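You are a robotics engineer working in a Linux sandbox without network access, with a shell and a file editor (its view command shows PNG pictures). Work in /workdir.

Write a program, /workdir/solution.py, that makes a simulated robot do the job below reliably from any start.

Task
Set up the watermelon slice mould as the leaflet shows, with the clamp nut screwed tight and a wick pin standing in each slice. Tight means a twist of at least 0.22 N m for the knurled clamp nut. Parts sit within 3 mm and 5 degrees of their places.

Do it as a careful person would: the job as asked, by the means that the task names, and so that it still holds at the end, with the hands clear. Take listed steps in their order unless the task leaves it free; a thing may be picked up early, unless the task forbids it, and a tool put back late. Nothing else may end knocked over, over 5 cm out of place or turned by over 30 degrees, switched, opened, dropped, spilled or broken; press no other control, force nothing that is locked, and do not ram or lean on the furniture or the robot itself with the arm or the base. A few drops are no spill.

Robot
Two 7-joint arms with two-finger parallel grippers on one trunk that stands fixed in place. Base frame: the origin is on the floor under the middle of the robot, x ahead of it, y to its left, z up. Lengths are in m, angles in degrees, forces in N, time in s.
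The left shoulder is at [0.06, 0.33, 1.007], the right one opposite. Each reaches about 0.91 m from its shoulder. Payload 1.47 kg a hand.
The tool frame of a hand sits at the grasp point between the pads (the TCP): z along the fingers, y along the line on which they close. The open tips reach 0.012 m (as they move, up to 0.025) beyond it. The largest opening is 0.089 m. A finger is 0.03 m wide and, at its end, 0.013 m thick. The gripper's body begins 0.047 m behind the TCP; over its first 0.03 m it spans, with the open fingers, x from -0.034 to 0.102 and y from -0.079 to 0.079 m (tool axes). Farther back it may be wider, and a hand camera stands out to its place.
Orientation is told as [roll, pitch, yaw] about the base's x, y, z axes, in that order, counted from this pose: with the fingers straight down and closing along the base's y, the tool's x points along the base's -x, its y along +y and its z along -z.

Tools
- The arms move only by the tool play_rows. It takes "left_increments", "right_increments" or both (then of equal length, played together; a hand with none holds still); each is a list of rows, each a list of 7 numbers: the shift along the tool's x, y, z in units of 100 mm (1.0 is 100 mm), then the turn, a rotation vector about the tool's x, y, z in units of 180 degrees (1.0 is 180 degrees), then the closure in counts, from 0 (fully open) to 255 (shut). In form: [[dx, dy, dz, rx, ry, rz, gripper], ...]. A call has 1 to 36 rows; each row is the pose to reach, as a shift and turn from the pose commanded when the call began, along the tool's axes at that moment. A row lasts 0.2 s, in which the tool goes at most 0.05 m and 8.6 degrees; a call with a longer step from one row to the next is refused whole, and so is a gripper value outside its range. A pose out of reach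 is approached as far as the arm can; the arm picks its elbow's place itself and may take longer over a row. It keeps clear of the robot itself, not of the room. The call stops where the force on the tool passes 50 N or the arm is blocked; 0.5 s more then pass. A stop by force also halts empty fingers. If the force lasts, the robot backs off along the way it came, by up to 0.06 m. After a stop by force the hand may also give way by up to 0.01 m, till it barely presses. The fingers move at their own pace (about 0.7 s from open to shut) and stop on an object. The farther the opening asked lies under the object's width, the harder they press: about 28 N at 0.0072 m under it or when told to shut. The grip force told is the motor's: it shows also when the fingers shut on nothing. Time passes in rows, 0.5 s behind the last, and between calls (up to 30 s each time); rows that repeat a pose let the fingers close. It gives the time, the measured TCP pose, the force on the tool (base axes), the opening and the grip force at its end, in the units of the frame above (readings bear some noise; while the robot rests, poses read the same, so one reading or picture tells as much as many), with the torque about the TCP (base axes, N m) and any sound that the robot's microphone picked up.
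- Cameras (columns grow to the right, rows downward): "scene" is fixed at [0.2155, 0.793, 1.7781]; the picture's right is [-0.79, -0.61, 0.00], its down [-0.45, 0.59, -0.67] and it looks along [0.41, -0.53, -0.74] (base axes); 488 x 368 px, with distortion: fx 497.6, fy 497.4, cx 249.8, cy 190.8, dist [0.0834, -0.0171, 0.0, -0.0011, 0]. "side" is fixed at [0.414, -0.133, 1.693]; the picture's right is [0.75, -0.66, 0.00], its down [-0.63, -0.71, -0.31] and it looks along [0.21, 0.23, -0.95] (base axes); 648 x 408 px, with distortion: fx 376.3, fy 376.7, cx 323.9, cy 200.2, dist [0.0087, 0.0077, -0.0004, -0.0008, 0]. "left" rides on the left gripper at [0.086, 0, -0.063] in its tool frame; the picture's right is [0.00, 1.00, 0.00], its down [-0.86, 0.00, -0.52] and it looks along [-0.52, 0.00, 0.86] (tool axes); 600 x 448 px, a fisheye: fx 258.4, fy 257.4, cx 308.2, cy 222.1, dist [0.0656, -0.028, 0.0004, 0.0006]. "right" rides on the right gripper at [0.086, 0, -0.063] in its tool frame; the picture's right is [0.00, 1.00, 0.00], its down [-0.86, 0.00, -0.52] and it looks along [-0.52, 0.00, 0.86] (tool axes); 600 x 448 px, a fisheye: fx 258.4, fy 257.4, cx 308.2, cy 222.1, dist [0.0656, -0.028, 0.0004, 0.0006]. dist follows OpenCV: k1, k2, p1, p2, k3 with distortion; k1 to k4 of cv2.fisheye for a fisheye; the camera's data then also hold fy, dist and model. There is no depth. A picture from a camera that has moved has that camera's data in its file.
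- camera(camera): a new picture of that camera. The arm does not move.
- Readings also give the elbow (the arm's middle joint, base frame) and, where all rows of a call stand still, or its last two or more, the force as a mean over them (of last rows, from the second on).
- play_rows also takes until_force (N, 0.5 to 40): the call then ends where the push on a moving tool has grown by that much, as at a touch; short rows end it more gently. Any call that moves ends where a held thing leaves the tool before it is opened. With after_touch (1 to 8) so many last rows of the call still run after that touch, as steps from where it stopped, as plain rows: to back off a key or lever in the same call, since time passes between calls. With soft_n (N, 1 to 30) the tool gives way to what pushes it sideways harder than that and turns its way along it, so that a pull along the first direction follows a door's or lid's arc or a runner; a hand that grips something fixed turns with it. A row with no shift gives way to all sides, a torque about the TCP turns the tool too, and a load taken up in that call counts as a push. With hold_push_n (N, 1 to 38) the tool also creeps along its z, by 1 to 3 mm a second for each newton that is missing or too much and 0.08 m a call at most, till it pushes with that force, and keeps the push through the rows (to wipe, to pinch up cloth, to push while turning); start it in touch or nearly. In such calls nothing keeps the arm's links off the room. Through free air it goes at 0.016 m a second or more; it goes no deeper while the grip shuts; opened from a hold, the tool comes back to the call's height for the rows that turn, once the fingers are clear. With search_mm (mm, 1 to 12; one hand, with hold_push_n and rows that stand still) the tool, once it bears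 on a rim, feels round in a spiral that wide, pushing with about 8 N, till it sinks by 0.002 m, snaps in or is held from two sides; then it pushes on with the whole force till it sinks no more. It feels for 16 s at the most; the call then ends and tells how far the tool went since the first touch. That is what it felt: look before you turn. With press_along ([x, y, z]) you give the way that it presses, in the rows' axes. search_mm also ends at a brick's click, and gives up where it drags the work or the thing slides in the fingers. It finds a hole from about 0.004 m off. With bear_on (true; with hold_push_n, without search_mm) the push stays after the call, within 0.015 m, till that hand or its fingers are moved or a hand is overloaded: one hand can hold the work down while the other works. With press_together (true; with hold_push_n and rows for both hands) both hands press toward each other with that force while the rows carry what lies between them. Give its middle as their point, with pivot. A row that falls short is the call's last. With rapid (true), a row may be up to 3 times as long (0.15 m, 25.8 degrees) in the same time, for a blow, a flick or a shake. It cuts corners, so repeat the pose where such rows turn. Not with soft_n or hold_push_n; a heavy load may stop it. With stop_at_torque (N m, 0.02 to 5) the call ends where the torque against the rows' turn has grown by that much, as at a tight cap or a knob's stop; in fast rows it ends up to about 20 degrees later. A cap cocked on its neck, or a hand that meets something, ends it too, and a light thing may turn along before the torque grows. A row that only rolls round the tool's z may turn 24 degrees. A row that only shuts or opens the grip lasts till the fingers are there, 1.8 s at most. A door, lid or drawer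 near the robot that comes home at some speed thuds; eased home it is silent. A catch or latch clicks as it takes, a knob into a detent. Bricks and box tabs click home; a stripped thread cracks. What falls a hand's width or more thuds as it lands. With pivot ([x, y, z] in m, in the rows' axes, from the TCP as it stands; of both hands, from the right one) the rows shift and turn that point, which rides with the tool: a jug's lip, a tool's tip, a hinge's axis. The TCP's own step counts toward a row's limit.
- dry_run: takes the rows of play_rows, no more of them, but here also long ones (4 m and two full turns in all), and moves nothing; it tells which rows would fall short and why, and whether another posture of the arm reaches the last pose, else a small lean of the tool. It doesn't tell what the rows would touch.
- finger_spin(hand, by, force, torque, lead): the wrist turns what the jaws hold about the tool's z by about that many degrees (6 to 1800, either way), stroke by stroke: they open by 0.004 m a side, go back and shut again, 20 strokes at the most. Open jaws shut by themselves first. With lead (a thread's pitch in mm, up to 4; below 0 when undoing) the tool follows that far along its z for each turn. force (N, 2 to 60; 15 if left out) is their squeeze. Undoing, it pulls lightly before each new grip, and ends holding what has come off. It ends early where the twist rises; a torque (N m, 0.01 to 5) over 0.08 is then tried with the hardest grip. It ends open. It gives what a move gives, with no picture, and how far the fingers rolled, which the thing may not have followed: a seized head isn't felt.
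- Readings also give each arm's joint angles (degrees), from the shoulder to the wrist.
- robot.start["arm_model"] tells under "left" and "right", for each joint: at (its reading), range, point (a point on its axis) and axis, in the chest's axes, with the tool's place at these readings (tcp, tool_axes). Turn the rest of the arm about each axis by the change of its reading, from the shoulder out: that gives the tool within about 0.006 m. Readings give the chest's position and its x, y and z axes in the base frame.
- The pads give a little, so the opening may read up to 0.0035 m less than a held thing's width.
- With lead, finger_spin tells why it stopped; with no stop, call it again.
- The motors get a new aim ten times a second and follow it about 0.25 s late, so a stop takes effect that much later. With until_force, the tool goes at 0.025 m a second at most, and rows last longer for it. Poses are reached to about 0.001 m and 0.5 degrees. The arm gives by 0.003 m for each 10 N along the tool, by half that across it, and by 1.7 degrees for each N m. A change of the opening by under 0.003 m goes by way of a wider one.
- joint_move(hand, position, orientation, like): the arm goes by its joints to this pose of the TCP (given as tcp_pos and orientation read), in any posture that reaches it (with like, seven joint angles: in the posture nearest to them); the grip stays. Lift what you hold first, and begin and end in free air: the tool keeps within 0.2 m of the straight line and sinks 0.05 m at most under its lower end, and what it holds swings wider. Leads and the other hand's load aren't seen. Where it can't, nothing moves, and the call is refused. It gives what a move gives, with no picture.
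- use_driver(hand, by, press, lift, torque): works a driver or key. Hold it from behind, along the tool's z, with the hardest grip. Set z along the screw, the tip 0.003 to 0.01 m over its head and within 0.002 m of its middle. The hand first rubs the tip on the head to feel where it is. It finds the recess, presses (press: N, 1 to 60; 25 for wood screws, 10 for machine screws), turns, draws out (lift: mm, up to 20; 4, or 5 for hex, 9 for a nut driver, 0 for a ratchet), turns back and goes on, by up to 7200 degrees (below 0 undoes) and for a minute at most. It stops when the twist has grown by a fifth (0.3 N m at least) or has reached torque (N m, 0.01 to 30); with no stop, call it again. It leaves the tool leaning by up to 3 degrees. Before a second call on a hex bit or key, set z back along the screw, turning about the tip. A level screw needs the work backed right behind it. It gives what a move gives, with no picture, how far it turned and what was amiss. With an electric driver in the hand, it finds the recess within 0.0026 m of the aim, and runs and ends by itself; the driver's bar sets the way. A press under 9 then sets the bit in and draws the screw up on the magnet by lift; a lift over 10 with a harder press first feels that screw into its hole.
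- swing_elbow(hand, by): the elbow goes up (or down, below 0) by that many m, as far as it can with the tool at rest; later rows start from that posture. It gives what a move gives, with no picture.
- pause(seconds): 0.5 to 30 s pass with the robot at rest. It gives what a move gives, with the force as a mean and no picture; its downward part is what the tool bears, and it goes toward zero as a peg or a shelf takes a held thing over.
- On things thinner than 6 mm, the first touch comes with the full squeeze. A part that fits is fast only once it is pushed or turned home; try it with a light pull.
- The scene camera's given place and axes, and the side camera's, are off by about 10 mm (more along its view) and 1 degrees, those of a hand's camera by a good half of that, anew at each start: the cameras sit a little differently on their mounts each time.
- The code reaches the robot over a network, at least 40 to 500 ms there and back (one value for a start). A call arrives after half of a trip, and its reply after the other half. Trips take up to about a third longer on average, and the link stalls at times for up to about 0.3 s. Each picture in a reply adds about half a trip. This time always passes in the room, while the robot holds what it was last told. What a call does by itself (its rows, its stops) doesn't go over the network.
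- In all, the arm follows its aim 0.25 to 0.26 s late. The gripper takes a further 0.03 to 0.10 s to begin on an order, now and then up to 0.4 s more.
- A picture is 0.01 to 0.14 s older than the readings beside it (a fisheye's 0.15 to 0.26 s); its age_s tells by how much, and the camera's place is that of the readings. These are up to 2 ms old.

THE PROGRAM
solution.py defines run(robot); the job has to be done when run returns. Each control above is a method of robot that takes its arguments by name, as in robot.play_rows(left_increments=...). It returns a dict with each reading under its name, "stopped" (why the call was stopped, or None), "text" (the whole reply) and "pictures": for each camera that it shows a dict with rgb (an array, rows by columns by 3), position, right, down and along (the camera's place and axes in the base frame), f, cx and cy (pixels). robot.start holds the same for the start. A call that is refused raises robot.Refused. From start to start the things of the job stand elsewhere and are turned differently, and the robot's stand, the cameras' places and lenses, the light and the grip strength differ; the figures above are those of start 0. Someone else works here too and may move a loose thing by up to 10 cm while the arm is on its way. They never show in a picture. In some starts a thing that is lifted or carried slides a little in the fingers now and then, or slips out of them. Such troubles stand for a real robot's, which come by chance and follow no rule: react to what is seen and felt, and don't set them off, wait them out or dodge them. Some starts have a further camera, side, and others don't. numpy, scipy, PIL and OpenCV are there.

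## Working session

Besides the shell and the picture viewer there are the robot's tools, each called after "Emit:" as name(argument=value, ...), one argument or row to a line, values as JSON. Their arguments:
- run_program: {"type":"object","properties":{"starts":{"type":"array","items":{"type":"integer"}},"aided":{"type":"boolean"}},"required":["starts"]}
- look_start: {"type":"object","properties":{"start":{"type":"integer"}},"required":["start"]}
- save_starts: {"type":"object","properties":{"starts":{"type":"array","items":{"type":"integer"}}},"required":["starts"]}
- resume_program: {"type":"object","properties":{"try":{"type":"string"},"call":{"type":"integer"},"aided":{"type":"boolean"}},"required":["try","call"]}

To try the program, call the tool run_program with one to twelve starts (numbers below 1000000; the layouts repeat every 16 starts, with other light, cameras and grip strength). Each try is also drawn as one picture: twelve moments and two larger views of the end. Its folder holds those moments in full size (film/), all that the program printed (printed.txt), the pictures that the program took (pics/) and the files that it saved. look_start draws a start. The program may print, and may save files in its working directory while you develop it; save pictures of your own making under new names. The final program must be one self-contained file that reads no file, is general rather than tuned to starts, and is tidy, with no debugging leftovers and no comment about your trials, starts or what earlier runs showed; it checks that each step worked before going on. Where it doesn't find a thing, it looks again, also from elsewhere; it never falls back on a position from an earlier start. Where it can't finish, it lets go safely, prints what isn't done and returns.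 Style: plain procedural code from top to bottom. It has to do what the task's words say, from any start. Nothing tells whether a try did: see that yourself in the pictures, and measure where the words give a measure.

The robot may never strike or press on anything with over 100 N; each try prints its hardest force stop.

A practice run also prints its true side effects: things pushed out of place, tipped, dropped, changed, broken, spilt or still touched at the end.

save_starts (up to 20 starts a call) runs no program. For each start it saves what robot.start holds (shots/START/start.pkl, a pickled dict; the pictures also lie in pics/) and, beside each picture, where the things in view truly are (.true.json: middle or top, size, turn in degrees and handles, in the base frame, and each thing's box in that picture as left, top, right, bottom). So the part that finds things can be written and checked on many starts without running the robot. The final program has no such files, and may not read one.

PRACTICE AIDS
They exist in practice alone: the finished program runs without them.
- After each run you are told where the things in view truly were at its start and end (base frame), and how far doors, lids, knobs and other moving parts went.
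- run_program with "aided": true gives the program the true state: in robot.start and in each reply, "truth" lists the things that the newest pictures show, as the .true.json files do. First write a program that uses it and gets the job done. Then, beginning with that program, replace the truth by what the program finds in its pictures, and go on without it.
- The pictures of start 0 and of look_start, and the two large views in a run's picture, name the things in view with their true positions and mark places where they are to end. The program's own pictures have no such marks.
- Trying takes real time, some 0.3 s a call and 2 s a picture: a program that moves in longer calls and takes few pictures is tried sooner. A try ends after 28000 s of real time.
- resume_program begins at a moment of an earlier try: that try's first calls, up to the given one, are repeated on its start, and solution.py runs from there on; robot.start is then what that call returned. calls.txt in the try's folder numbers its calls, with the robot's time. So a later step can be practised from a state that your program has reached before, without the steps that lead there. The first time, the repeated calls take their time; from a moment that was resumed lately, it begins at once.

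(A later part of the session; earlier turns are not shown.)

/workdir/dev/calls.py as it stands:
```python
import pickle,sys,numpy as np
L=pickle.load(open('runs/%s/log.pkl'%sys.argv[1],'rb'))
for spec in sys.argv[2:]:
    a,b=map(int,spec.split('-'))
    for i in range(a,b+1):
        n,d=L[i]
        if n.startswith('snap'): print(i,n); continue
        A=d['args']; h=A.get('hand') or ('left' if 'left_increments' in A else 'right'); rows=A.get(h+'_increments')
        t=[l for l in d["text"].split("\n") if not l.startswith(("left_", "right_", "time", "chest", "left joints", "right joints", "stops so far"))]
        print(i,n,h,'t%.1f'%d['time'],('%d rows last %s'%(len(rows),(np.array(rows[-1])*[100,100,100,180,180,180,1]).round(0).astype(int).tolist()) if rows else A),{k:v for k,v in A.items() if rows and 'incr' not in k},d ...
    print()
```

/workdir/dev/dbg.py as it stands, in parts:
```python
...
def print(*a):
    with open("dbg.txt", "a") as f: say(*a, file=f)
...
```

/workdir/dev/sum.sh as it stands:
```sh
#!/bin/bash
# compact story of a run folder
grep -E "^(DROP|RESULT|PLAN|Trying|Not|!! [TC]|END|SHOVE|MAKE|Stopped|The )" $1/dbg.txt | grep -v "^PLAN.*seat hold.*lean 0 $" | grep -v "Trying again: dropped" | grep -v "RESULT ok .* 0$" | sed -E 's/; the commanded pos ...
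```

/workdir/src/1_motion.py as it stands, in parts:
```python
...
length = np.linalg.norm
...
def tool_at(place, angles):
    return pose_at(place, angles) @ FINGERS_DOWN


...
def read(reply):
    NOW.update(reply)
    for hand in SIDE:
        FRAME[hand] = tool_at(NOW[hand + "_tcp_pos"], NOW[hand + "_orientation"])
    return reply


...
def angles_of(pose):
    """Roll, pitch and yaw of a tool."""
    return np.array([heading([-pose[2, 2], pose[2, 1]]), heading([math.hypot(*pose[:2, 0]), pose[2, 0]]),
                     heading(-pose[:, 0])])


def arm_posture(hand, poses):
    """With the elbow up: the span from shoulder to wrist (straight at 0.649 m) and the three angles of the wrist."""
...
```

```bash
cd /workdir; cat src/5_job.py
```

```text
# ---------------------------------------------------------------- finding things

SEARCH_VIEWS = [(-8, -115), (0, 0), (-8, 115)]
SOCKET_PLAY = {"core": (2.5, 2.5, 2), "divider": (3, 3, 2.5), "nut": (5, 5, 12), "pin": (9, 9, 3.5)}     # mm


def nearer_hand(place):
    return min(SIDE, key=lambda hand: length(place - shoulder(hand)))


def survey():
    """Find the pan and calibrate the cameras on it. Returns the pictures taken."""
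    rows = {}
    for hand in SIDE:
        AIM[hand], OPENING[hand] = FRAME[hand], WIDEST
        inward = np.clip(AIM[hand][1, 3], -0.3, 0.36) - AIM[hand][1, 3]
        rows[hand + "_increments"] = [row_to(hand, shifted(AIM[hand], [0, y, 0])) for y in np.linspace(0, inward, 9)]
    call("play_rows", **rows)
    for x, z in ((0.58, 0.98), (0.52, 1.03), (0.62, 1.02)):
        for hand in ("right", "left"):
            swing(hand, tool_at([x, 0.02 + 0.19 * SIDE[hand], z], [0, 32, 180 - 15 * SIDE[hand]]))
        call("pause", seconds=0.5)
        shots = [look(hand) for hand in SIDE]
        rough = search_rim(shots, np.array([0.7, 0.03, 0.79]), 0.25, np.arange(-0.08, 0.081, 0.008), 0.003)[1]
        dbg("rough", rough)  #dev
        FRAME["pan"] = pose_at(rough - RIM_HEIGHT * UP)
        views = [view(hand, rough, *how) for hand in ("right", "left") for how in CALIBRATION_VIEWS]
        if calibrate(views, rough):
            FRAME["board"] = FRAME["pan"]
            FRAME["board"] = fit(views, BOARD, FRAME["pan"], STANDING)
            dbg("calibrated", FRAME["pan"][:3, 3], FRAME["board"][:3, 3], heading(FRAME["board"][:, 0]))  #dev
            return shots + views
    raise Setback("the pan was not found")


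def look_round(place, distance):
    """Pictures of a place from three sides, taken with the hand clear of the wall and the leaflet."""
    hand, obstacles, shots = nearer_hand(place), obstacles_of(None), []
    for tilt, spin in SEARCH_VIEWS:
        pose = view_pose(hand, place, tilt, spin, distance)
        while clearance(obstacles, apply(pose, hand_pieces(0, WIDEST))) < 0.012:
            pose = shifted(pose, 0.03 * (apply(FRAME["board"], (-0.05, 0, 0.25)) - pose[:3, 3]))
        travel(hand, drawn_in(hand, pose))
        shots.append(look(hand))
    return shots


def note_socket(part, pose):
    """If this pose puts a part in a free socket of its kind, note that. Parts of one kind swap their sockets."""
    kind = part["kind"]
    for owner in parts_of(kind) if kind == "pin" or lean(pose) < 10 else ():
        for frame, socket in owner["sockets"].items():
            off = middle_of(kind, pose) - middle_of(kind, FRAME[frame] @ socket)
            if owner["on"] != frame and length(1000 * off / SOCKET_PLAY[kind]) < 1:
                owner["sockets"][frame], part["sockets"][frame] = part["sockets"][frame], socket
                part.update(on=frame, pose=socket)
                dbg("  in socket", frame, off * 1000)  #dev
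                return True
    return False


def settle(part, shots, pose):
    """Note a pose that was found. A part that stands on its end, or lies on its face, is set quite level."""
    kind = part["kind"]
    floor = ground(height_map(part), middle_of(kind, pose))
    if kind == "core" and pose[:3, 2] @ (UP if abs(pose[2, 2]) > 0.9 else part["pose"][:3, 2]) < 0:
        pose = pose @ END_FOR_END
    if kind in ("core", "nut") and lean(pose) < 20 and abs(pose[2, 3] - floor) < 0.006:
        pose = fit(shots, part, pose_at([*pose[:2, 3], floor]), STANDING)
    if kind == "divider" and abs(pose[2, 1]) > 0.996 and abs(middle_of(kind, pose)[2] - floor) < 0.0035:
        pose = pose_at([*pose[:2, 3], floor + 0.001], [0, 90, heading(pose[:, 2])]) @ pose_at(angles=[0, 0, 90])
        pose = fit(shots, part, pose, STANDING, about=pose_at(middle_of(kind, pose)))
    if not note_socket(part, pose):
        note_pose(part, "room", pose)
        part["tumbled"] |= lean(pose) > 20
    dbgpart("found", part)  #dev


def find(part, shots=None):
    """Search for a part: in the pictures given, round the place where it was last, then all over the board."""
    spots = [middle_of(part["kind"], pose_of(part))] + [apply(FRAME["board"], (0.03, y, 0)) for y in (0, 0.25, -0.25)]
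    visited, glimpses = [], []
    for spot in spots:
        wide = shots or look_round(np.r_[spot[:2], FRAME["board"][2, 3]], 0.28)
        for place in sightings(wide, part):
            if sum(length(place - other) < 0.012 for other in visited) > 1:
                continue
            visited.append(place)
            close = shots or look_round(place, 0.17)
            pose, quality = (search_pin if part["kind"] == "pin" else search_pose)(close, part, place)
            dbg("search", part["kind"], place, quality)  #dev
            if part["kind"] == "pin" and fit_quality(close, part, pose) > 0.3 and note_socket(part, pose):
                return None
            if quality > (0.7 if shots else 0.5):
                return settle(part, close, pose)
            glimpses.append((quality, close, pose))
        shots = None
    quality, close, pose = max(glimpses, key=lambda glimpse: glimpse[0], default=(0, None, None))
    if quality < 0.15:
        raise Setback(f"the {part['kind']} was not found")
    return settle(part, close, pose)


def mislay(part):
    note_pose(part, "room", pose_of(part))
    part["on"] = None


def lose(part, reason):
    mislay(part)
    raise Setback(f"the {part['kind']} {reason}")


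def support(shots, part, pose):
    """By how many points the visible outline of a part speaks for a pose, rather than against it."""
    counts, shares = matches(shots, part, pose).T
    dbg("  match", counts, shares)  #dev
    return counts @ (2 * shares - 1)


def update(part, shot, pose):
    """The pose of a part that is about to be taken, as a new picture shows it."""
    if part["on"] == "room":
        pose = fit([shot], part, pose, STANDING, about=pose_at(middle_of(part["kind"], pose)))
        if part["kind"] == "core" and lean(pose) < 5:
            pose = fit_core_face([shot], pose)
        seen = pose
    else:
        seen = fit([shot], part, pose, SLOTTED)
    if support([shot], part, seen) < -6:
        lose(part, "is not where it was")
    note_pose(part, part["on"], pose)
    dbgpart("update", part, seen)  #dev
    return pose


def upside_down(core, shot):
    """Whether the core stands on its top. Once it has been turned over, its two ends are compared."""
    shine = bevel_shine(shot, pose_of(core))
    dbg("  shine", shine)  #dev
    if shine > core.get("shine", 0.075 if core["tumbled"] else 0.04):
        return False
    core.update(shine=0.9 * shine, pose=core["pose"] @ END_FOR_END)
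    return True


# ---------------------------------------------------------------- moving a part

# How far over its place in a socket a part meets the opening.
ENTRY = {"pan": {"core": 0.028, "divider": 0.032, "nut": 0.0035, "pin": 0.01},
         "board": {"divider": 0.0145, "pin": 0.019}}
NUDGES = [(0, 0), (1, 0), (0, 1), (-1, 0), (0, -1), (1, 1), (-1, 1), (-1, -1), (1, -1),
          (2, 0), (0, 2), (-2, 0), (0, -2)]


def backed_off(tool, distance):
    """The pose drawn back upward, in the plane of the pads."""
    way = UP - tool[2, 1] * tool[:3, 1]
    return shifted(tool, distance * way / length(way))


def holds_something(hand):
    return NOW[hand + "_grip_width"] > OPENING[hand] + 0.001


def close_on(part, plan, pose):
    """Feel down to the grasp and shut the fingers. Tells whether they hold the part."""
    hand, hold, tool = plan["hand"], plan["hold"], pose @ plan["grasp"]
    if not move(hand, backed_off(tool, 0.008), until_force=8):
        move(hand, tool, step=0.003, rest=1, until_force=6)
    dbghand("at", hand)  #dev
    if (FRAME[hand] - tool)[2, 3] > 0.004:
        return False
    if hold["press"]:
        move(hand, backed_off(AIM[hand], -hold["press"]), rest=1)
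        dbghand("pressed", hand)  #dev
    move(hand, opening=hold["shut"])
    dbghand("shut", hand)  #dev
    if not (holds_something(hand) and -0.004 < NOW[hand + "_grip_width"] - hold["width"] < 0.002):
        return False
    note_pose(part, hand, pose)
    part["pose"][1, 3] = inverse(plan["grasp"])[1, 3]
    return True


def take(part, plan):
    """Close the fingers on a part and lift it. Tells whether the plan still held."""
    hand, grasp, pose = plan["hand"], plan["grasp"], plan["start"]
    travel(hand, backed_off(pose @ grasp, 0.06), plan["hold"]["coming"])
    for closer in (True, False) if part["on"] == "room" else (False,):
        shot = look(hand)
        pose = update(part, shot, pose)
        change = inverse(plan["start"]) @ pose
        if length(change[:3, 3]) > 0.003 or abs(heading(change[:, 0])) > 8:
            return False
        if closer and move(hand, backed_off(pose @ grasp, 0.03), rest=2, until_force=8):
            lose(part, "is in the way of the fingers")
    if part["kind"] == "core" and "into" in plan and upside_down(part, shot):
        return False
    if not close_on(part, plan, pose):
        lose(part, "is not between the fingers")
    move(hand, shifted(AIM[hand], 0.021 * UP), step=0.007)
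    dbgpart("lifted", part)  #dev
    return True


def drag(part, attempt):
    """Rest the finger tips on a part that cannot be grasped where it lies, and draw it away from there."""
    hand, touch, stroke = plan_drag(part, attempt)
    dbg("SHOVE", hand, angles_of(touch).round(), stroke)  #dev
    travel(hand, shifted(touch, 0.035 * UP), 0)
    mislay(part)
    move(hand, shifted(touch, -0.003 * UP), step=0.003, until_force=4)
    move(hand, shifted(AIM[hand], -0.002 * UP))
    move(hand, shifted(AIM[hand], stroke), step=0.004, until_force=6)
    move(hand, shifted(AIM[hand], 0.03 * UP), step=0.006)


def hand_over(part, giving, taking):
    giver, taker = giving["hand"], taking["hand"]
    go(giver, taking["start"] @ inverse(part["pose"]), height=carrying_height(part["kind"]))
    dbgpart("offered", part)  #dev
    go(taker, backed_off(pose_of(part) @ taking["grasp"], 0.05), taking["hold"]["coming"])
    taken = close_on(part, taking, pose_of(part))
    free, opening = (giver, giving["hold"]["going"]) if taken else (taker, taking["hold"]["coming"])
    move(free, opening=opening)
    move(free, AIM[free] @ pose_at(-0.06 * UP), step=0.02)
    park(free)
    dbgpart("handed", part)  #dev
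    if not taken:
        raise Setback(f"the {part['kind']} was not handed over")


def lower(hand, goal, entry):
    """Go down till the part meets something, slowest at the opening. Returns the height left over the goal."""
    heights = [AIM[hand][2, 3] - goal[2, 3]]
    while heights[-1] > -0.004:
        heights.append(heights[-1] - (0.002 if -0.003 < heights[-1] - entry < 0.006 else 0.004))
    move(hand, *[shifted(goal, height * UP) for height in heights[1:]], rest=2, until_force=6)
    dbghand("down %.1f" % (1000 * (FRAME[hand] - goal)[2, 3]), hand)  #dev
    return (FRAME[hand] - goal)[2, 3]


def feel_in(hand, goal, entry):
    """Feel for the opening and lower the part into it. Returns the height left over the goal, or None.

    A part that has slid in the fingers meets everything early. One that gives way in them sinks bit by bit.
    """
    ahead, drop = level(heading(goal[:, 1]) + 90), min(0.007, 0.45 * entry)
    height, misses, strays = entry + 0.016, [entry, entry], []
    for x, y in NUDGES + NUDGES[:5]:
        strays.append((FRAME[hand] - AIM[hand])[:3, 3] * [1, 1, 0])
        aim = shifted(goal, 0.0015 * (x * ahead + y * np.cross(UP, ahead)) - sum(strays) / (len(strays) + 1.5))
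        before = sorted(misses)[-2]
        clear = shifted(AIM[hand], (goal[2, 3] + max(height, before) + 0.005 - AIM[hand][2, 3]) * UP)
        move(hand, clear, shifted(aim, (clear - goal)[2, 3] * UP))
        height = lower(hand, aim, entry)
        if height < before - drop:
            break
        misses.append(height)
        dbg("!! blocked")  #dev
    if height > misses[-1] - drop / 2 and height > 0.0015:
        return None
    while 0.0015 < height < before - 0.001:
        aim = shifted(aim, (FRAME[hand] - AIM[hand])[:3, 3] * [1, 1, 0])
        before, height = height, lower(hand, aim, entry)
    return height


def let_go(plan):
    """Take any pull off a part, open the fingers and draw back."""
    hand = plan["hand"]
    pull = -NOW[hand + "_contact_force"][2]
    if pull > 0.8:
        move(hand, shifted(AIM[hand], -0.001 * min(4, pull + 0.5) * UP), rest=1)
        dbghand("eased", hand)  #dev
    move(hand, opening=plan["hold"]["going"])
    move(hand, backed_off(AIM[hand], 0.055), step=0.025, rest=2)


def put_in(part, plan):
    """Carry a part to its socket, feel it in and let go. A pin has to meet the bottom of its hole."""
    hand, frame, kind = plan["hand"], plan["into"], part["kind"]
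    socket, entry = inverse(FRAME[frame]) @ plan["end"], ENTRY[frame][kind]
    go(hand, shifted(plan["end"] @ inverse(part["pose"]), (entry + 0.026) * UP), height=carrying_height(kind))
    if frame == "pan":
        track_pan(look(hand))
    dbgpan()  #dev
    dbgpart("hover", part)  #dev
    height = feel_in(hand, FRAME[frame] @ socket @ inverse(part["pose"]), entry)
    if height is None or kind == "pin" and height < -0.0035:
        raise Setback(f"the {kind} does not go in")
    dbgpart("in", part)  #dev
    part.update(on=frame, pose=socket)
    let_go(plan)


def spare_place(part, plan):
    """Where a held part can be set down: on the mat, turned as at either end of its way, or else where it was."""
    poses = [turned(pose, yaw * UP, np.zeros(3)) for pose in (plan["start"], plan["end"]) if pose is not None
             for yaw in range(0, 360, 30)]
    spare = plan_move(part, [(plan["hold"], plan["grasp"], 0)], None, resting_places(part, poses), [plan["hand"]])
    return spare["end"] if spare else plan["start"]


def put_down(part, plan, place):
    hand, goal = plan["hand"], place @ inverse(part["pose"])
    go(hand, shifted(goal, 0.025 * UP), height=carrying_height(part["kind"]))
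    lower(hand, goal, 0)
    mislay(part)
    let_go(plan)


def in_socket(part, shots):
    """Whether the pictures show a part in its socket. Of several pictures of a pin, two have to agree."""
    socket = pose_of(part)
    if part["kind"] == "pin":
        poses = [pose for shot in shots if (pose := fit_pin(shot, socket)) is not None and lean(pose) < 10]
        dbg("  agree", len(shots), [round(1000 * apart(*pair), 1) for pair in itertools.combinations(poses, 2)])  #dev
        return len(poses) == len(shots) == 1 or any(apart(*pair) < 0.005 for pair in itertools.combinations(poses, 2))
    pose = fit(shots, part, socket, SEATED)
    dbgpart("seated", part, pose)  #dev
    dbg("  off", (pose - socket)[:3, 3] * 1000, lean(pose))  #dev
    return support(shots, part, pose) > 6 and length((pose - socket)[:3, 3]) < 0.003 and lean(pose) < 5


def check_socket(part, hand):
    """Make sure of a part that has been put in: from where the hand is, and in doubt from all round."""
    shot = look(hand)
    if part["on"] == "pan":
        track_pan(shot)
    if not (in_socket(part, [shot]) or in_socket(part, look_round(middle_of(part["kind"], pose_of(part)), 0.17))):
        lose(part, "is not in its socket")


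def carry_out(part, plan):
    """Move a part as planned, as far as that goes."""
    try:
        if not take(part, plan):
            return
        if "then" in plan:
            hand_over(part, plan, plan["then"])
            plan = plan["then"]
        if "into" in plan:
            put_in(part, plan)
            check_socket(part, plan["hand"])
        else:
            put_down(part, plan, spare_place(part, plan) if plan["end"] is None else plan["end"])
    except Setback as setback:
        print("Trying again:", setback)
        dbgtrouble(part)  #dev
        withdraw(part, plan.get("then", plan) if part["on"] == OTHER[plan["hand"]] else plan)


def clear_away(hand):
    """Let go of anything that the fingers have caught, and bring the hand up."""
    if holds_something(hand):
        move(hand, opening=min(WIDEST, NOW[hand + "_grip_width"] + 0.006))
    move(hand, raised(AIM[hand], 0.13))


def withdraw(part, plan):
    """After a setback: set down what is still held, and bring the hand up."""
    hand = plan["hand"]
    part["failed"].append((hand, plan["grasp"]))
    for _ in range(3):
        if part["on"] != hand or not holds_something(hand):
            break
        try:
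            move(hand, raised(AIM[hand], carrying_height(part["kind"])), step=0.01)
            return put_down(part, plan, spare_place(part, plan))
        except Setback as setback:
            print("Not set down:", setback)
    if part["on"] == hand:
        mislay(part)
        part["tumbled"] = True
    clear_away(hand)


# ---------------------------------------------------------------- the clamp nut

PITCH = 0.00125
STROKE = 210
TWIST = 0.33
LIGHT_GRIP = 0.029      # holds the knob so gently that the loose pan is not dragged round


def roll(hand, by, sink=0.0, **stops):
    """Turn the tool about its own axis. Returns how far it turned."""
    start, shares = AIM[hand], np.linspace(0, 1, math.ceil(abs(by) / (7.5 if stops else 22)) + 1)[1:]
    closure, wrist = row_to(hand, start)[6], NOW[hand + "_joint angles"][6]
    rows = [[0, 0, float(10 * sink * share), 0, 0, float(by / 180 * share), closure] for share in shares]
    reply = call("play_rows", **{hand + "_increments": rows}, **stops)
    AIM[hand] = start @ pose_at(sink * UP, [0, 0, by])
    if reply["stopped"] or apart(FRAME[hand], AIM[hand]) > 0.02:
        lose_aim()
        if "asked" not in (reply["stopped"] or ""):
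            raise Setback(reply["stopped"] or f"the {hand} hand fell short")
        return min(by - 1, abs(NOW[hand + "_joint angles"][6] - wrist))
    return by


def reach_round(nut, spin):
    """Bring the open fingers round the knob of the nut. Returns the hand and the pose from which it came."""
    knob = apply(pose_of(nut), 0.049 * UP)
    hand = nearer_hand(knob)
    grip = tool_at(knob, [0, 0, bearing(hand, knob) + 180 + spin])
    above, near, grip = (within_reach(hand, shifted(grip, z * UP), knob, 0.646) for z in (0.04, 0.012, 0))
    travel(hand, above, 0.044)
    move(hand, near, step=0.02)
    move(hand, grip, step=0.004, rest=1)
    return hand, above


def tighten(nut):
    """Run the nut down stroke by stroke, then twist it while bearing on the pan."""
    hand, above = reach_round(nut, STROKE / 2)
    for _ in range(14):
        move(hand, opening=LIGHT_GRIP)
        by = roll(hand, STROKE, PITCH * STROKE / 360, stop_at_torque=0.12)
        dbghand("stroke %d" % by, hand)  #dev
        move(hand, opening=0.042)
        roll(hand, -max(by, 1))
        if by < STROKE:
            break
    idle = NOW[hand + "_moment"][2]
    move(hand, opening=0)
    move(hand, shifted(AIM[hand], -0.005 * UP), rest=3)
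    twist = 0
    for _ in range(20):
        roll(hand, 1.5)
        twist = abs(NOW[hand + "_moment"][2] - idle)
        dbghand("twist %.2f" % twist, hand)  #dev
        if twist > TWIST:
            break
    move(hand, shifted(AIM[hand], 0.005 * UP), opening=0.044)
    move(hand, above, rest=2)
    nut["pose"] = pose_at(RIM_HEIGHT * UP)
    check_socket(nut, hand)
    dbgpan()  #dev
    if twist < TWIST:
        raise Setback("the nut does not get tight")
    print(f"The nut is tightened with {twist:.2f} N m.")
    nut["tight"] = True


def unscrew(nut):
    """Loosen the nut while bearing on the pan, then run it up till it sits free on the stud."""
    hand, _ = reach_round(nut, -STROKE / 2)
    nut["tight"] = False
    move(hand, opening=0)
    move(hand, shifted(AIM[hand], -0.005 * UP), rest=3)
    roll(hand, -30, stop_at_torque=1)
    move(hand, shifted(AIM[hand], 0.005 * UP), opening=0.042)
    roll(hand, 30)
    for _ in range(12):
        move(hand, opening=LIGHT_GRIP)
        roll(hand, -STROKE, -PITCH * STROKE / 360, stop_at_torque=1)
        dbghand("undone", hand)  #dev
        move(hand, opening=0.042)
        roll(hand, STROKE)
    move(hand, shifted(AIM[hand], 0.04 * UP), rest=2)
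    nut["pose"] = nut["sockets"]["pan"]
    check_socket(nut, hand)
    dbgpan()  #dev


# ---------------------------------------------------------------- the wick pins

def pin_offsets(pins):
    """How far the top of each pin stands off the axis of its hole; None for a pin that is not seen."""
    middle = apply(FRAME["pan"], 0.065 * UP)
    offsets = [None] * len(pins)
    for spin in (0, 50, -50):
        shot = view(nearer_hand(middle), middle, 0, spin, 0.15)
        track_pan(shot)
        for i, pin in enumerate(pins):
            pose = fit_pin(shot, pose_of(pin)) if offsets[i] is None else None
            if pose is not None:
                offsets[i] = (apply(pose, 0.06 * UP) - apply(pose_of(pin), 0.06 * UP)) * [1, 1, 0]
        if all(offset is not None for offset in offsets):
            break
    return offsets


def right_pin(pin, offset):
    """Rest the finger tips on the head of a pin and draw it upright, till its shaft bears on the side of the hole."""
    hand, touch = plan_touch(pin, apply(pose_of(pin), 0.06 * UP) + offset, [(0.005, 0)])
    stroke = -offset * (1 + 0.0021 / length(offset))
    park(OTHER[hand])
    if apart(FRAME[hand], AIM[hand]) > 0.0018:
        ADRIFT.add(hand)
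    go(hand, shifted(touch, 0.006 * UP), 0, height=0.115, rest=1)
    way = [(0, 4), (0, 2), (0, 1), (0, -1.8), (0, -1.8), (0.33, -1.8), (0.67, -1.8), *[(1, -1.8)] * 3,
           (1, -0.9), (1, 0.5), (1, 3), (1, 8)]
    move(hand, *[shifted(touch, share * stroke + height / 1000 * UP) for share, height in way])


def stand_pins_up(pins):
    """The pins are loose in their holes. Right the one that leans most, till all stand within about four degrees.

    Tells whether they do. A pin that is not seen in its hole has to be found again.
    """
    shots = look_round(apply(FRAME["pan"], 0.065 * UP), 0.17)
    for pin in pins:
        if not in_socket(pin, shots):
            mislay(pin)
            return False
    for attempt in range(60):
        offsets = pin_offsets(pins)
        dbgpins(offsets)  #dev
        for pin, offset in zip(pins, offsets):
            if offset is None:
                mislay(pin)
                return False
        pin, offset = max(zip(pins, offsets), key=lambda pair: length(pair[1]))
        if length(offset) < min(0.0039, 0.0034 + 0.00002 * attempt):
            return True
        right_pin(pin, offset)
    raise Setback("not all pins stand upright")


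# ---------------------------------------------------------------- the job

def is_due(part):
    """Whether all that the leaflet puts in before this kind of part is in the pan."""
    earlier = itertools.takewhile(lambda other: other["kind"] != part["kind"], PARTS)
    return all(other["on"] == "pan" for other in earlier)


def lies_in_pan(part):
    off_middle = (middle_of(part["kind"], pose_of(part)) - FRAME["pan"][:3, 3])[:2]
    return part["on"] in ("room", None) and length(off_middle) < RIM_RADIUS


def make_room(part):
    """Take the mould apart round a part that has fallen in: pins, nut, the two nearest dividers, or else the core.

    Tells whether anything could be taken out.
    """
    dbg("MAKE ROOM")  #dev
    place, before = apply(pose_of(part), 0.024 * UP), sum(other["on"] == "pan" for other in PARTS)
    for pin in seated("pin"):
        bring(pin, inward=False)
    for nut in seated("nut"):
        unscrew(nut)
        bring(nut, inward=False)
    nearest = sorted(seated("divider") or seated("core"), key=lambda other: length(pose_of(other)[:3, 3] - place))
    for other in itertools.islice((other for other in nearest if choose_plan(other, "board")), 2):
        bring(other, inward=False)
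    return sum(other["on"] == "pan" for other in PARTS) < before


def bring(part, inward):
    """Bring a part into the pan, or out of it, however often it has to be found and taken again."""
    for attempt in range(15):
        if part["on"] is None:
            find(part)
        frame = "pan" if inward and is_due(part) else "board"
        if part["on"] == frame or frame not in part["sockets"] and part["on"] == "room" and not lies_in_pan(part):
            return
        plan = choose_plan(part, frame)
        dbgplan(part, plan)  #dev
        if (plan is None or attempt % 5 == 4) and lies_in_pan(part) and make_room(part):
            mislay(part)
        elif plan is None:
            drag(part, attempt)
        else:
            carry_out(part, plan)
    raise Setback(f"a {part['kind']} could not be put in its place")


def next_step():
    """Do the first open step of the leaflet, unless a part lies loose in the pan. Tells whether all is done."""
    nut, = parts_of("nut")
    waiting = [part for part in PARTS if part["on"] != "pan"]
    if nut["on"] == "pan" and not nut["tight"]:
        tighten(nut)
    elif waiting:
        bring(max(waiting, key=lies_in_pan), inward=True)
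    else:
        return stand_pins_up(parts_of("pin"))
    return False


def set_up():
    shots = survey()
    for part in parts_of("core") + parts_of("nut"):
        find(part, shots)
    setbacks = 0
    for _ in range(60):
        try:
            if next_step():
                return
        except Setback as setback:
            setbacks += 1
            if setbacks > 3:
                raise
            print("Trying again:", setback)
            for hand in SIDE:
                clear_away(hand)
    raise Setback("parts keep leaving their places")


def open_steps():
    done = {"seating the core": seated("core"), "slotting the dividers": len(seated("divider")) == 6,
            "tightening the nut": parts_of("nut")[0]["tight"], "standing the wick pins": False}
    return [step for step in done if not done[step]]


def run(robot):
    robot = dbgwrap(robot)  #dev
    ROBOT["link"] = robot
    PARTS[:] = list_parts()
    read(robot.start)
    try:
        set_up()
        print("The mould is set up.")
    except Setback as setback:
        print(f"Stopped, since {setback}. Not done: {', '.join(open_steps())}.")
    for hand in SIDE if "pan" in FRAME else ():
        try:
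            clear_away(hand)
            park(hand)
        except Setback as setback:
            print(f"The {hand} hand is not parked: {setback}")
    dbgend()  #dev
```

```bash
cd /workdir; python3 dev/calls.py 046_start1199 542-600 | grep -v snap | cut -c1-300; cat dev/r6.py; cat dev/res.sh
```

```text
542 joint_move left t1041.2 {'hand': 'left', 'position': [0.6434, -0.0178, 0.905718363192558], 'orientation': [43.3, -24.000000000000004, -126.20000000000002], 'like': [30.801724661595546, 35, 0, 85, 81.28559862013519, 23.094360259739346, 20.46589279621748]} {} [0.6432, -0.0172, 0.906] [43.5, -24.1,
543 play_rows left t1044.0 11 rows last [196, -63, -180, 37, 7, 41, 255] {} [0.6328, 0.2553, 0.9045] [11.2, 1.2, -159.5] [25.8, 21.6, -24.5, 103.1, 23.3, 53.7, 10.4] F [-0.2, 1.0, -0.2] w 0.0028 
544 play_rows left t1046.4 9 rows last [29, -115, 94, 10, 8, 13, 255] {} [0.6311, 0.3546, 0.7912] [-0.2, 10.2, -171.3] [21.2, 29.9, -24.0, 114.0, 20.2, 29.5, -7.1] F [0.6, 0.0, 0.6] w 0.0028 
545 play_rows left t1049.3 12 rows last [-5, 0, 30, 0, 0, 0, 255] {'until_force': 6} [0.6312, 0.3544, 0.7658] [-0.2, 10.2, -171.3] [19.5, 33.0, -21.9, 113.8, 22.0, 26.6, -8.4] F [-0.3, -0.4, 1.0] w 0.0028 stopped in row 11 (left hand): the force on the tool changed by as much as was asked; the comma
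546 play_rows left t1050.3 1 rows last [0, 0, 0, 0, 0, 0, 223] {} [0.6312, 0.3545, 0.7663] [-0.2, 10.2, -171.3] [19.6, 33.0, -21.9, 113.8, 22.0, 26.7, -8.3] F [0.7, 1.6, 1.2] w 0.0107 
547 play_rows left t1051.8 5 rows last [10, 0, -54, 0, 0, 0, 223] {} [0.6316, 0.3543, 0.8204] [-0.2, 10.2, -171.3] [22.2, 26.6, -25.5, 113.6, 17.4, 33.1, -5.1] F [0.4, 0.6, -0.1] w 0.0107 
548 play_rows right t1052.6 1 rows last [0, 0, 0, 0, 0, 0, 175] {} [0.622, -0.0895, 0.9596] [37.6, -26.9, -14.3] [-41.3, 20.9, 66.0, 126.2, 15.8, 4.2, -174.3] F [-0.2, -0.2, 0.0] w 0.028 
549 swing_elbow right t1053.5 {'hand': 'right', 'by': 0.2} {} [0.622, -0.0895, 0.9596] [37.6, -26.9, -14.3] [-41.3, 20.9, 66.0, 126.2, 15.8, 4.2, -174.3] F [-0.1, -1.0, 0.5] w 0.028 right hand out of reach, approached as far as the arm can: row 1
550 joint_move right t1060.5 {'hand': 'right', 'position': [0.622, -0.0896, 0.9596], 'orientation': [37.6, -26.9, -14.300000000000002], 'like': [23.159205209995633, 35, 0, 85, 69.1909537160714, 16.812481224686024, 145.62657110171827]} {} [0.6228, -0.0895, 0.9597] [37.7, -26.8, -14.1] [49.1, 11.2, -2
551 play_rows right t1063.3 11 rows last [33, -34, -57, -14, 40, -50, 175] {} [0.5685, -0.1395, 0.9667] [24.2, -17.2, 54.7] [34.0, 20.5, -29.7, 95.8, 38.9, 78.9, 114.5] F [1.4, 0.3, -0.3] w 0.028 
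552 swing_elbow right t1064.2 {'hand': 'right', 'by': 0.2} {} [0.5683, -0.1391, 0.9665] [24.3, -17.2, 54.6] [34.0, 20.5, -29.7, 95.8, 39.0, 78.9, 114.6] F [0.5, 0.3, 0.9] w 0.028 right hand out of reach, approached as far as the arm can: row 1
553 joint_move right t1065.3 {'hand': 'right', 'position': [0.5680645161290322, -0.13948530002366874, 0.9663839353263916], 'orientation': [24.258064516129036, -17.35483870967742, 54.64516129032259], 'like': [20.555106592241472, 35, 0, 85, 30.043206305679817, 74.1524858725964, 119.84548983745516]} {}
554 play_rows right t1068.0 11 rows last [67, 25, -19, -3, 28, -61, 175] {} [0.5138, -0.1897, 0.9734] [10.8, -7.9, 123.6] [25.4, 11.3, -11.2, 100.5, 6.0, 81.3, 68.2] F [0.1, -0.9, 0.0] w 0.028 
555 play_rows right t1070.6 10 rows last [9, 60, 5, 6, 12, -55, 175] {} [0.4699, -0.231, 0.9788] [0.2, 0.1, -179.9] [25.1, -9.7, -10.8, 125.3, -2.3, 64.2, 15.4] F [-0.4, -1.2, 0.3] w 0.028 
556 play_rows left t1071.6 2 rows last [9, 0, -47, 0, 0, 0, 223] {} [0.6308, 0.355, 0.8685] [-0.2, 10.3, -171.3] [23.8, 21.4, -27.8, 112.2, 13.3, 39.2, -2.4] F [-0.5, 0.1, 0.0] w 0.0107 
557 swing_elbow left t1072.5 {'hand': 'left', 'by': 0.2} {} [0.6309, 0.3548, 0.8682] [-0.2, 10.2, -171.3] [23.8, 21.4, -27.8, 112.1, 13.3, 39.3, -2.4] F [0.0, 0.7, -0.1] w 0.0107 left hand out of reach, approached as far as the arm can: row 1
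558 joint_move left t1074.3 {'hand': 'left', 'position': [0.6304597751266724, 0.3545892417749951, 0.868718363192558], 'orientation': [-0.2000000000000007, 10.400000000000002, -171.45068898820787], 'like': [-2.4681638656049563, 35, 0, 85, -2.2033113223666136, 38.11339963990083, 8.073629061493003]} {}
559 play_rows left t1077.2 11 rows last [-26, 20, -49, -6, -10, 79, 223] {} [0.5994, 0.3292, 0.9119] [0.2, -1.4, 110.0] [-32.2, 20.2, 36.9, 104.6, -15.3, 60.6, -59.3] F [0.8, 0.4, -0.3] w 0.0107 
560 swing_elbow left t1078.5 {'hand': 'left', 'by': 0.2} {} [0.5995, 0.3289, 0.9121] [0.1, -1.4, 110.0] [-12.1, 17.0, 14.0, 105.0, -6.2, 59.3, -65.4] F [-1.1, -0.1, 0.1] w 0.0107 left hand out of reach, approached as far as the arm can: row 1
561 joint_move left t1079.3 {'hand': 'left', 'position': [0.5995002720817754, 0.32917267289425134, 0.9121508214896997], 'orientation': [-0.07058823529411799, -1.5058823529411764, 109.9385023237043], 'like': [0.08786337418427924, 35, 0, 85, -1.676906451506759, 58.82644028836664, -68.56325239147365]} 
562 play_rows left t1081.7 9 rows last [7, 21, -24, 3, -6, 43, 223] {} [0.5828, 0.3146, 0.9353] [0.0, -8.0, 67.0] [-9.8, 10.3, 15.3, 110.9, -12.3, 57.3, -101.3] F [0.7, -0.4, -0.3] w 0.0107 
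564 play_rows left t1084.8 12 rows last [-30, -6, 2, -7, 5, -84, 223] {} [0.6, 0.3401, 0.9384] [0.2, -2.2, 151.5] [-6.1, 16.3, 6.0, 100.7, -2.9, 65.1, -27.5] F [-0.8, 0.8, 0.0] w 0.0107 
565 play_rows left t1086.8 7 rows last [1, -11, -1, -1, 2, -31, 223] {} [0.6057, 0.3494, 0.9393] [0.0, 0.0, -177.9] [-4.1, 15.8, 2.4, 101.6, -0.7, 62.7, 0.6] F [-0.6, 0.9, 0.5] w 0.0107 
567 play_rows left t1089.9 12 rows last [-18, -25, 2, -4, -5, -84, 223] {} [0.587, 0.3739, 0.9365] [0.2, -5.9, -93.7] [-0.4, 13.5, -7.3, 105.2, 8.5, 62.7, 74.8] F [0.6, 0.3, 0.3] w 0.0107 
568 play_rows left t1091.9 7 rows last [8, -7, 0, -4, -2, -30, 223] {} [0.5802, 0.3819, 0.9365] [0.2, -8.1, -62.9] [1.2, 9.8, -10.3, 111.2, 11.2, 57.0, 102.2] F [-0.7, -0.3, 0.8] w 0.0107 
570 play_rows left t1095.6 12 rows last [-7, 4, 28, 13, 0, 90, 223] {} [0.5894, 0.3744, 0.9091] [-0.1, -8.0, -153.3] [-4.9, 20.4, -1.2, 98.9, 3.4, 68.3, 19.2] F [-0.6, 0.7, -0.1] w 0.0107 
571 play_rows left t1098.4 11 rows last [8, 11, 26, 13, 0, 90, 223] {} [0.5987, 0.3668, 0.8835] [-0.1, -8.1, 115.9] [-9.4, 20.7, 9.4, 104.0, -12.4, 59.5, -58.0] F [-0.6, -0.7, -0.4] w 0.0107 
572 play_rows left t1100.8 9 rows last [11, -2, 37, 7, 0, 49, 223] {} [0.6017, 0.3601, 0.8452] [-0.1, -8.1, 67.0] [-15.0, 20.7, 15.1, 112.9, -18.0, 45.0, -101.4] F [-0.4, 0.1, -1.0] w 0.0107 
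574 play_rows left t1104.0 12 rows last [16, 19, -26, -7, 5, -84, 223] {} [0.577, 0.3505, 0.8685] [-0.2, -2.2, 151.2] [-7.7, 16.7, 6.3, 112.3, -3.9, 53.0, -28.1] F [-1.0, 0.8, -0.1] w 0.0107 
575 play_rows left t1105.9 7 rows last [-5, 8, 27, -1, 2, -31, 223] {} [0.5678, 0.3468, 0.8405] [0.2, -0.1, -178.1] [-4.8, 16.7, 2.9, 117.9, -1.0, 45.5, 0.6] F [0.1, 0.3, -0.1] w 0.0107 
577 play_rows left t1109.0 12 rows last [25, 10, -27, -4, -5, -84, 223] {} [0.5933, 0.3385, 0.8688] [-0.2, -6.1, -93.9] [2.7, 19.0, -6.2, 109.4, 10.0, 53.2, 76.8] F [-0.4, -0.6, -0.3] w 0.0107 
578 play_rows left t1111.0 7 rows last [0, 9, 24, -4, -2, -30, 223] {} [0.6029, 0.3347, 0.8445] [0.1, -8.0, -63.3] [5.9, 20.5, -9.3, 112.9, 15.1, 44.5, 103.5] F [-0.2, -0.1, -0.3] w 0.0107 
580 play_rows left t1121.9 1 rows last [-3, 0, -24, 0, 0, 0, 223] {} [0.6023, 0.3361, 0.8683] [0.1, -8.0, -63.3] [6.1, 18.1, -9.9, 111.9, 14.0, 47.7, 104.3] F [-1.1, 0.0, 0.1] w 0.0107 
581 play_rows left t1125.9 17 rows last [11, 30, 38, 8, 5, 107, 221] {} [0.6265, 0.3544, 0.8289] [0.2, -0.3, -170.2] [-5.2, 27.7, 3.0, 103.3, -1.5, 49.3, 8.2] F [-0.2, -0.8, -0.1] w 0.0121 
583 play_rows left t1128.4 3 rows last [1, 1, 30, 0, 0, 2, 221] {'until_force': 8} [0.6276, 0.353, 0.7988] [0.2, -0.3, -172.2] [-5.2, 30.9, 3.2, 103.8, -1.9, 45.7, 6.7] F [0.3, 0.7, 0.1] w 0.0121 
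585 play_rows left t1130.1 1 rows last [1, 0, 22, 0, 0, 1, 221] {'until_force': 8} [0.6286, 0.3526, 0.7773] [0.3, -0.3, -172.7] [-5.2, 33.3, 3.1, 103.9, -2.1, 43.1, 6.4] F [-0.4, 0.4, 0.6] w 0.0121 
586 play_rows left t1131.5 4 rows last [0, 0, 8, 0, 0, 0, 221] {'until_force': 6} [0.6283, 0.3522, 0.7691] [0.3, -0.3, -172.7] [-5.1, 34.2, 3.1, 104.0, -2.2, 42.1, 6.4] F [-0.3, -0.6, 0.3] w 0.0121 
587 play_rows left t1132.5 2 rows last [0, 0, 3, 0, 0, 0, 221] {} [0.6283, 0.3521, 0.7663] [0.3, -0.3, -172.7] [-5.1, 34.5, 3.1, 104.1, -2.2, 41.7, 6.4] F [0.8, -0.6, 0.0] w 0.0121 
588 play_rows left t1133.4 1 rows last [0, 0, 0, 0, 0, 0, 255] {} [0.6283, 0.352, 0.7662] [0.3, -0.3, -173.2] [-5.2, 34.5, 3.2, 104.1, -2.3, 41.7, 5.9] F [-0.1, 0.2, -0.3] w 0.0029 
589 play_rows left t1134.6 3 rows last [0, 0, -21, 0, 0, 0, 255] {} [0.6279, 0.3523, 0.7876] [0.3, -0.3, -173.2] [-5.3, 32.1, 3.3, 103.9, -2.1, 44.3, 5.8] F [-0.1, -0.6, 0.0] w 0.0029 
590 play_rows left t1138.0 14 rows last [0, 24, -119, -35, -5, -47, 255] {} [0.6312, 0.3297, 0.9058] [30.0, -17.9, -128.7] [-16.1, 18.8, 6.3, 109.1, 41.6, 51.9, 19.5] F [-1.1, 0.7, 0.4] w 0.0029 
591 play_rows left t1140.4 9 rows last [-6, 3, 13, -25, 7, -23, 255] {} [0.6334, 0.3162, 0.8988] [46.6, -27.4, -104.7] [-17.8, 12.5, 12.7, 125.5, 89.7, 31.1, 3.5] F [0.2, 0.1, 0.7] w 0.0029 
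592 play_rows right t1143.4 12 rows last [76, -186, 10, -10, -20, 58, 175] {} [0.545, -0.0441, 0.9686] [17.8, -11.7, 119.0] [29.2, 36.5, -5.3, 64.4, 13.0, 98.0, 83.2] F [-0.3, 0.1, 0.6] w 0.028 
593 play_rows right t1146.2 11 rows last [-118, -147, -10, 2, -35, 47, 175] {} [0.6102, 0.1328, 0.9593] [35.8, -23.3, 58.2] [26.5, 62.4, 1.6, 32.1, 40.4, 88.0, 139.1] F [-0.4, -0.4, -0.9] w 0.028 
594 play_rows right t1148.5 9 rows last [-113, -22, 52, 5, -24, 19, 175] {} [0.6655, 0.2466, 0.9536] [45.0, -29.9, 25.2] [34.6, 72.5, 1.2, 23.6, 47.5, 57.8, 160.0] F [-0.3, -0.9, -0.2] w 0.028 
595 play_rows right t1150.8 2 rows last [27, 0, 33, 0, 0, 0, 175] {'until_force': 8} [0.6459, 0.2631, 0.9216] [45.0, -29.9, 25.2] [36.8, 66.0, 2.3, 39.8, 51.1, 49.3, 153.2] F [-0.1, -1.4, 0.3] w 0.028 
596 play_rows right t1152.2 4 rows last [5, 0, 6, 0, 0, 0, 175] {'until_force': 6} [0.6429, 0.266, 0.9145] [45.0, -29.9, 25.2] [37.1, 65.9, 2.6, 41.0, 51.5, 48.2, 152.5] F [-0.9, 0.1, -0.1] w 0.028 
597 play_rows right t1153.3 1 rows last [0, 0, 0, 0, 0, 0, 255] {} [0.6431, 0.2659, 0.9146] [44.9, -29.9, 25.2] [37.1, 65.9, 2.6, 41.0, 51.5, 48.2, 152.5] F [-0.3, -0.5, 0.7] w 0.0117 
598 play_rows left t1154.3 1 rows last [0, 0, 0, 0, 0, 0, 223] {} [0.6332, 0.3163, 0.8988] [46.6, -27.4, -104.7] [-17.8, 12.5, 12.7, 125.5, 89.7, 31.1, 3.5] F [0.6, 1.0, 0.9] w 0.0109 
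599 play_rows left t1155.5 3 rows last [0, 0, -60, 0, 0, 0, 223] {} [0.5955, 0.3452, 0.9337] [46.6, -27.3, -104.7] [-20.8, 2.5, 9.9, 132.2, 83.1, 36.7, 8.5] F [0.1, -0.6, 0.2] w 0.0109 
600 play_rows left t1158.5 12 rows last [46, -27, -107, 42, -10, 46, 223] {} [0.5182, 0.4347, 0.9607] [18.2, -10.8, -150.6] [-24.9, 6.1, 3.1, 111.2, 20.2, 72.0, 1.4] F [-0.7, 0.3, -0.4] w 0.0109 

import pickle,glob,sys,numpy as np,os,re
for f in sorted(sum([glob.glob('runs/%s_start*/log.pkl'%r) for r in sys.argv[1:]],[])):
    k=int(re.search(r'start(\d+)',f)[1]); T=open(os.path.dirname(f)+'/dbg.txt').read()
    m=re.search(r'calibrated \[(.*?)\]',T); py=float(m[1].split()[1]) if m else 0
    if py<0.07: continue
    L=pickle.load(open(f,'rb'))
    E=[(d['right_elbow'][1]-py,i,d['right_elbow'][0],d['right_joint angles'][:3],n) for i,(n,d) in enumerate(L) if 'right_elbow' in d and (i<4 or d['right_elbow'][0]>0.13)]
    a=min(E[4:]); print(f[5:-8],k%16,'%.2f'%py,'start %.3f'%min(E[:4])[0],'min %.3f c%d x%.2f'%a[:3],a[3],'n<-.455:',sum(e[0]<-0.455 for e in E[4:]))
    del L
#!/bin/bash
# one line a start, and the story where something happened
for r in runs/$1_start*; do
 echo "== ${r#runs/} $(grep -E '^END' $r/dbg.txt) $(grep -o 'tightened with .*' $r/dbg.txt | cut -c16-19 | tr '\n' ' ') offs $(grep -c OFFS $r/dbg.txt): $(grep OFFS $r/dbg.txt | tail -1 | cut -d'|' -f2) blocked $(grep -c '!! blocked' $r/dbg.txt) core $(grep 'seated core' $r/dbg.txt | tail -1 | grep -o 'tilt [0-9]*')"
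 dev/sum.sh $r ${2:-140} | grep -vE "^(END|The (nut|mould))" | head -${3:-14}
done
```

```bash
cd /workdir; cat dev/ed.py; grep -n "offered\|handed\|PLAN" runs/046_start1199/dbg.txt | tail -12 | cut -c1-260; cat > dev/t_sing.py <<'E'
import sys,numpy as np,math
exec(open('src/1_motion.py').read())
start=tool_at([0.47,-0.231,0.979],[0,0,180])
for end in (tool_at([0.64,-0.06,0.955],[45,-31,15]),tool_at([0.635,-0.07,0.955],[43,-30,10])):
  first, way = angles_of(start), (end - start)[:3, 3]
  for r in (-360,0,360):
    turn = angles_of(end) - first + [0, 0, r]
    count = max(1, math.ceil(max(length(way) / .04, np.abs(turn).sum() / 8.4) - 1e-6))
    P=np.array([tool_at(start[:3, 3] + k / count * way, first + k / count * turn) for k in range(1, count + 1)])
    sp,tw,be,spn=arm_posture('right',P)
    print(r,count,'bend',be.round()[::3],be.min().round(),'\n   spin',spn.round()[::3],'\n   twist',tw.round()[::3])
E
python3 dev/t_sing.py
```

```text
def sub(f,a,b,c=1):
    f={'1':'src/1_motion.py','2':'src/2_camera.py','3':'src/3_things.py','4':'src/4_planner.py','5':'src/5_job.py'}.get(f,f)
    s=open(f).read(); assert s.count(a)>=1,(f,a); open(f,'w').write(s.replace(a,b) if c==0 else s.replace(a,b,c))
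def cut(f,a,b,new):
    f={'1':'src/1_motion.py','2':'src/2_camera.py','3':'src/3_things.py','4':'src/4_planner.py','5':'src/5_job.py'}.get(f,f)
    s=open(f).read(); i=s.index(a); j=s.index(b,i+1) if b else len(s); open(f,'w').write(s[:i]+new+s[j:])
337:PLAN pin 9 c423 t811 left seat hold [ 0.  0. 55.] [  0.  10. 150.] [  0.  10. 150.] [ 4. 19.] [ 0.635 -0.03   0.739] lean 0 
353:PLAN pin 10 c439 t840 left seat hold [ 0.  0. 55.] [  0.  25. 135.] [  0.  25. 150.] [-8. 19.] [ 0.695 -0.085  0.739] lean 0 
367:PLAN pin 11 c452 t864 right seat hold [ 0.  0. 55.] [   0.   15. -150.] [   0.   15. -150.] [ 4. 19.] [ 0.635 -0.085  0.739] lean 0 
381:PLAN pin 12 c468 t894 right seat hold [ 0.  0. 55.] [   0.   25. -165.] [   0.   25. -120.] [-8. 19.] [ 0.695 -0.14   0.739] lean 0 
395:PLAN pin 13 c481 t919 right seat hold [ 0.  0. 55.] [   0.   10. -165.] [   0.   10. -150.] [ 4. 19.] [ 0.635 -0.14   0.739] lean 0 
415:PLAN pin 13 c514 t978 left over hold [ 0.  0. 23.] [ -0.  10. 157.] - [-7. 24.] [0.743 0.    0.746] lean 90 
423:PLAN pin 13 c520 t998 left over hold [ 0.  0. 23.] [ -0.  15. 162.] - [-7. 24.] [0.745 0.004 0.746] lean 90 
428:PLAN pin 13 c523 t1006 left over hold [ 0.  0. 23.] [ -0.  10. 158.] - [-7. 24.] [0.744 0.002 0.746] lean 90 
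440:   offered pin true-est [-0.3 -1.7  0.6] dyaw 1.2 tilt 58 est 59.0
463:PLAN pin 13 c579 t1111 left over hold [ 0.  0. 23.] [  -0.   -0. -170.] - [ 0. 24.] [0.65  0.357 0.745] lean 90 
475:   offered pin true-est [-0.1 -2.3  1. ] dyaw 1.7 tilt 63 est 62.4
478:   handed pin true-est [-0.7 -2.4  0.8] dyaw 3.7 tilt 62 est 62.5
-360 72 bend [ 65.  68.  71.  72.  72.  69.  63.  54.  45.  35.  31.  36.  48.  64.
  80.  98. 125. 131. 133. 132. 126. 112.  87.  66.] 31.0 
   spin [  22.   44.   65.   85.  104.  123.  142.  162. -175. -146. -110.  -73.
  -45.  -24.   -8.    5.   15.   35.   57.   78.   98.  111.  114.  119.] 
   twist [ -0.  -1.   1.   4.   8.  12.  16.  18.  17.   9.  -8. -25. -33. -34.
 -31. -26. -21. -11.   3.  18.  31.  40.  47.  58.]
0 29 bend [66. 73. 82. 89. 94. 95. 91. 82. 70. 56.] 51.0 
   spin [ 21.  40.  56.  71.  84.  97. 107. 115. 120. 121.] 
   twist [-1. -2.  0.  5. 12. 21. 30. 39. 50. 63.]
360 33 bend [66. 68. 68. 64. 57. 46. 32. 15.  4. 17. 37.] 4.0 
   spin [   9.   -3.  -15.  -27.  -39.  -51.  -65.  -86. -155.  145.  128.] 
   twist [ -1.  -6. -12. -18. -25. -31. -35. -31.  25.  71.  71.]
-360 72 bend [ 65.  68.  70.  72.  71.  68.  62.  54.  45.  36.  33.  38.  50.  65.
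  81.  98. 121. 130. 132. 130. 123. 101.  80.  59.] 33.0 
   spin [  22.   44.   66.   86.  105.  124.  143.  164. -173. -143. -107.  -71.
  -44.  -23.   -7.    7.   20.   39.   61.   82.  101.  109.  116.  121.] 
   twist [ -0.  -1.   1.   4.   8.  12.  16.  17.  16.   7.  -9. -24. -32. -32.
 -29. -24. -18.  -8.   5.  19.  32.  38.  47.  59.]
0 29 bend [66. 73. 81. 88. 92. 92. 87. 78. 65. 50.] 45.0 
   spin [ 21.  41.  57.  72.  86.  98. 109. 117. 123. 124.] 
   twist [-1. -2.  1.  6. 13. 21. 30. 39. 50. 63.]
360 32 bend [66. 68. 68. 64. 57. 46. 32. 15.  5. 18. 38.] 5.0 
   spin [   9.   -3.  -15.  -27.  -39.  -52.  -66.  -88. -156.  146.  128.] 
   twist [ -1.  -6. -12. -18. -24. -30. -34. -29.  26.  69.  70.]
```

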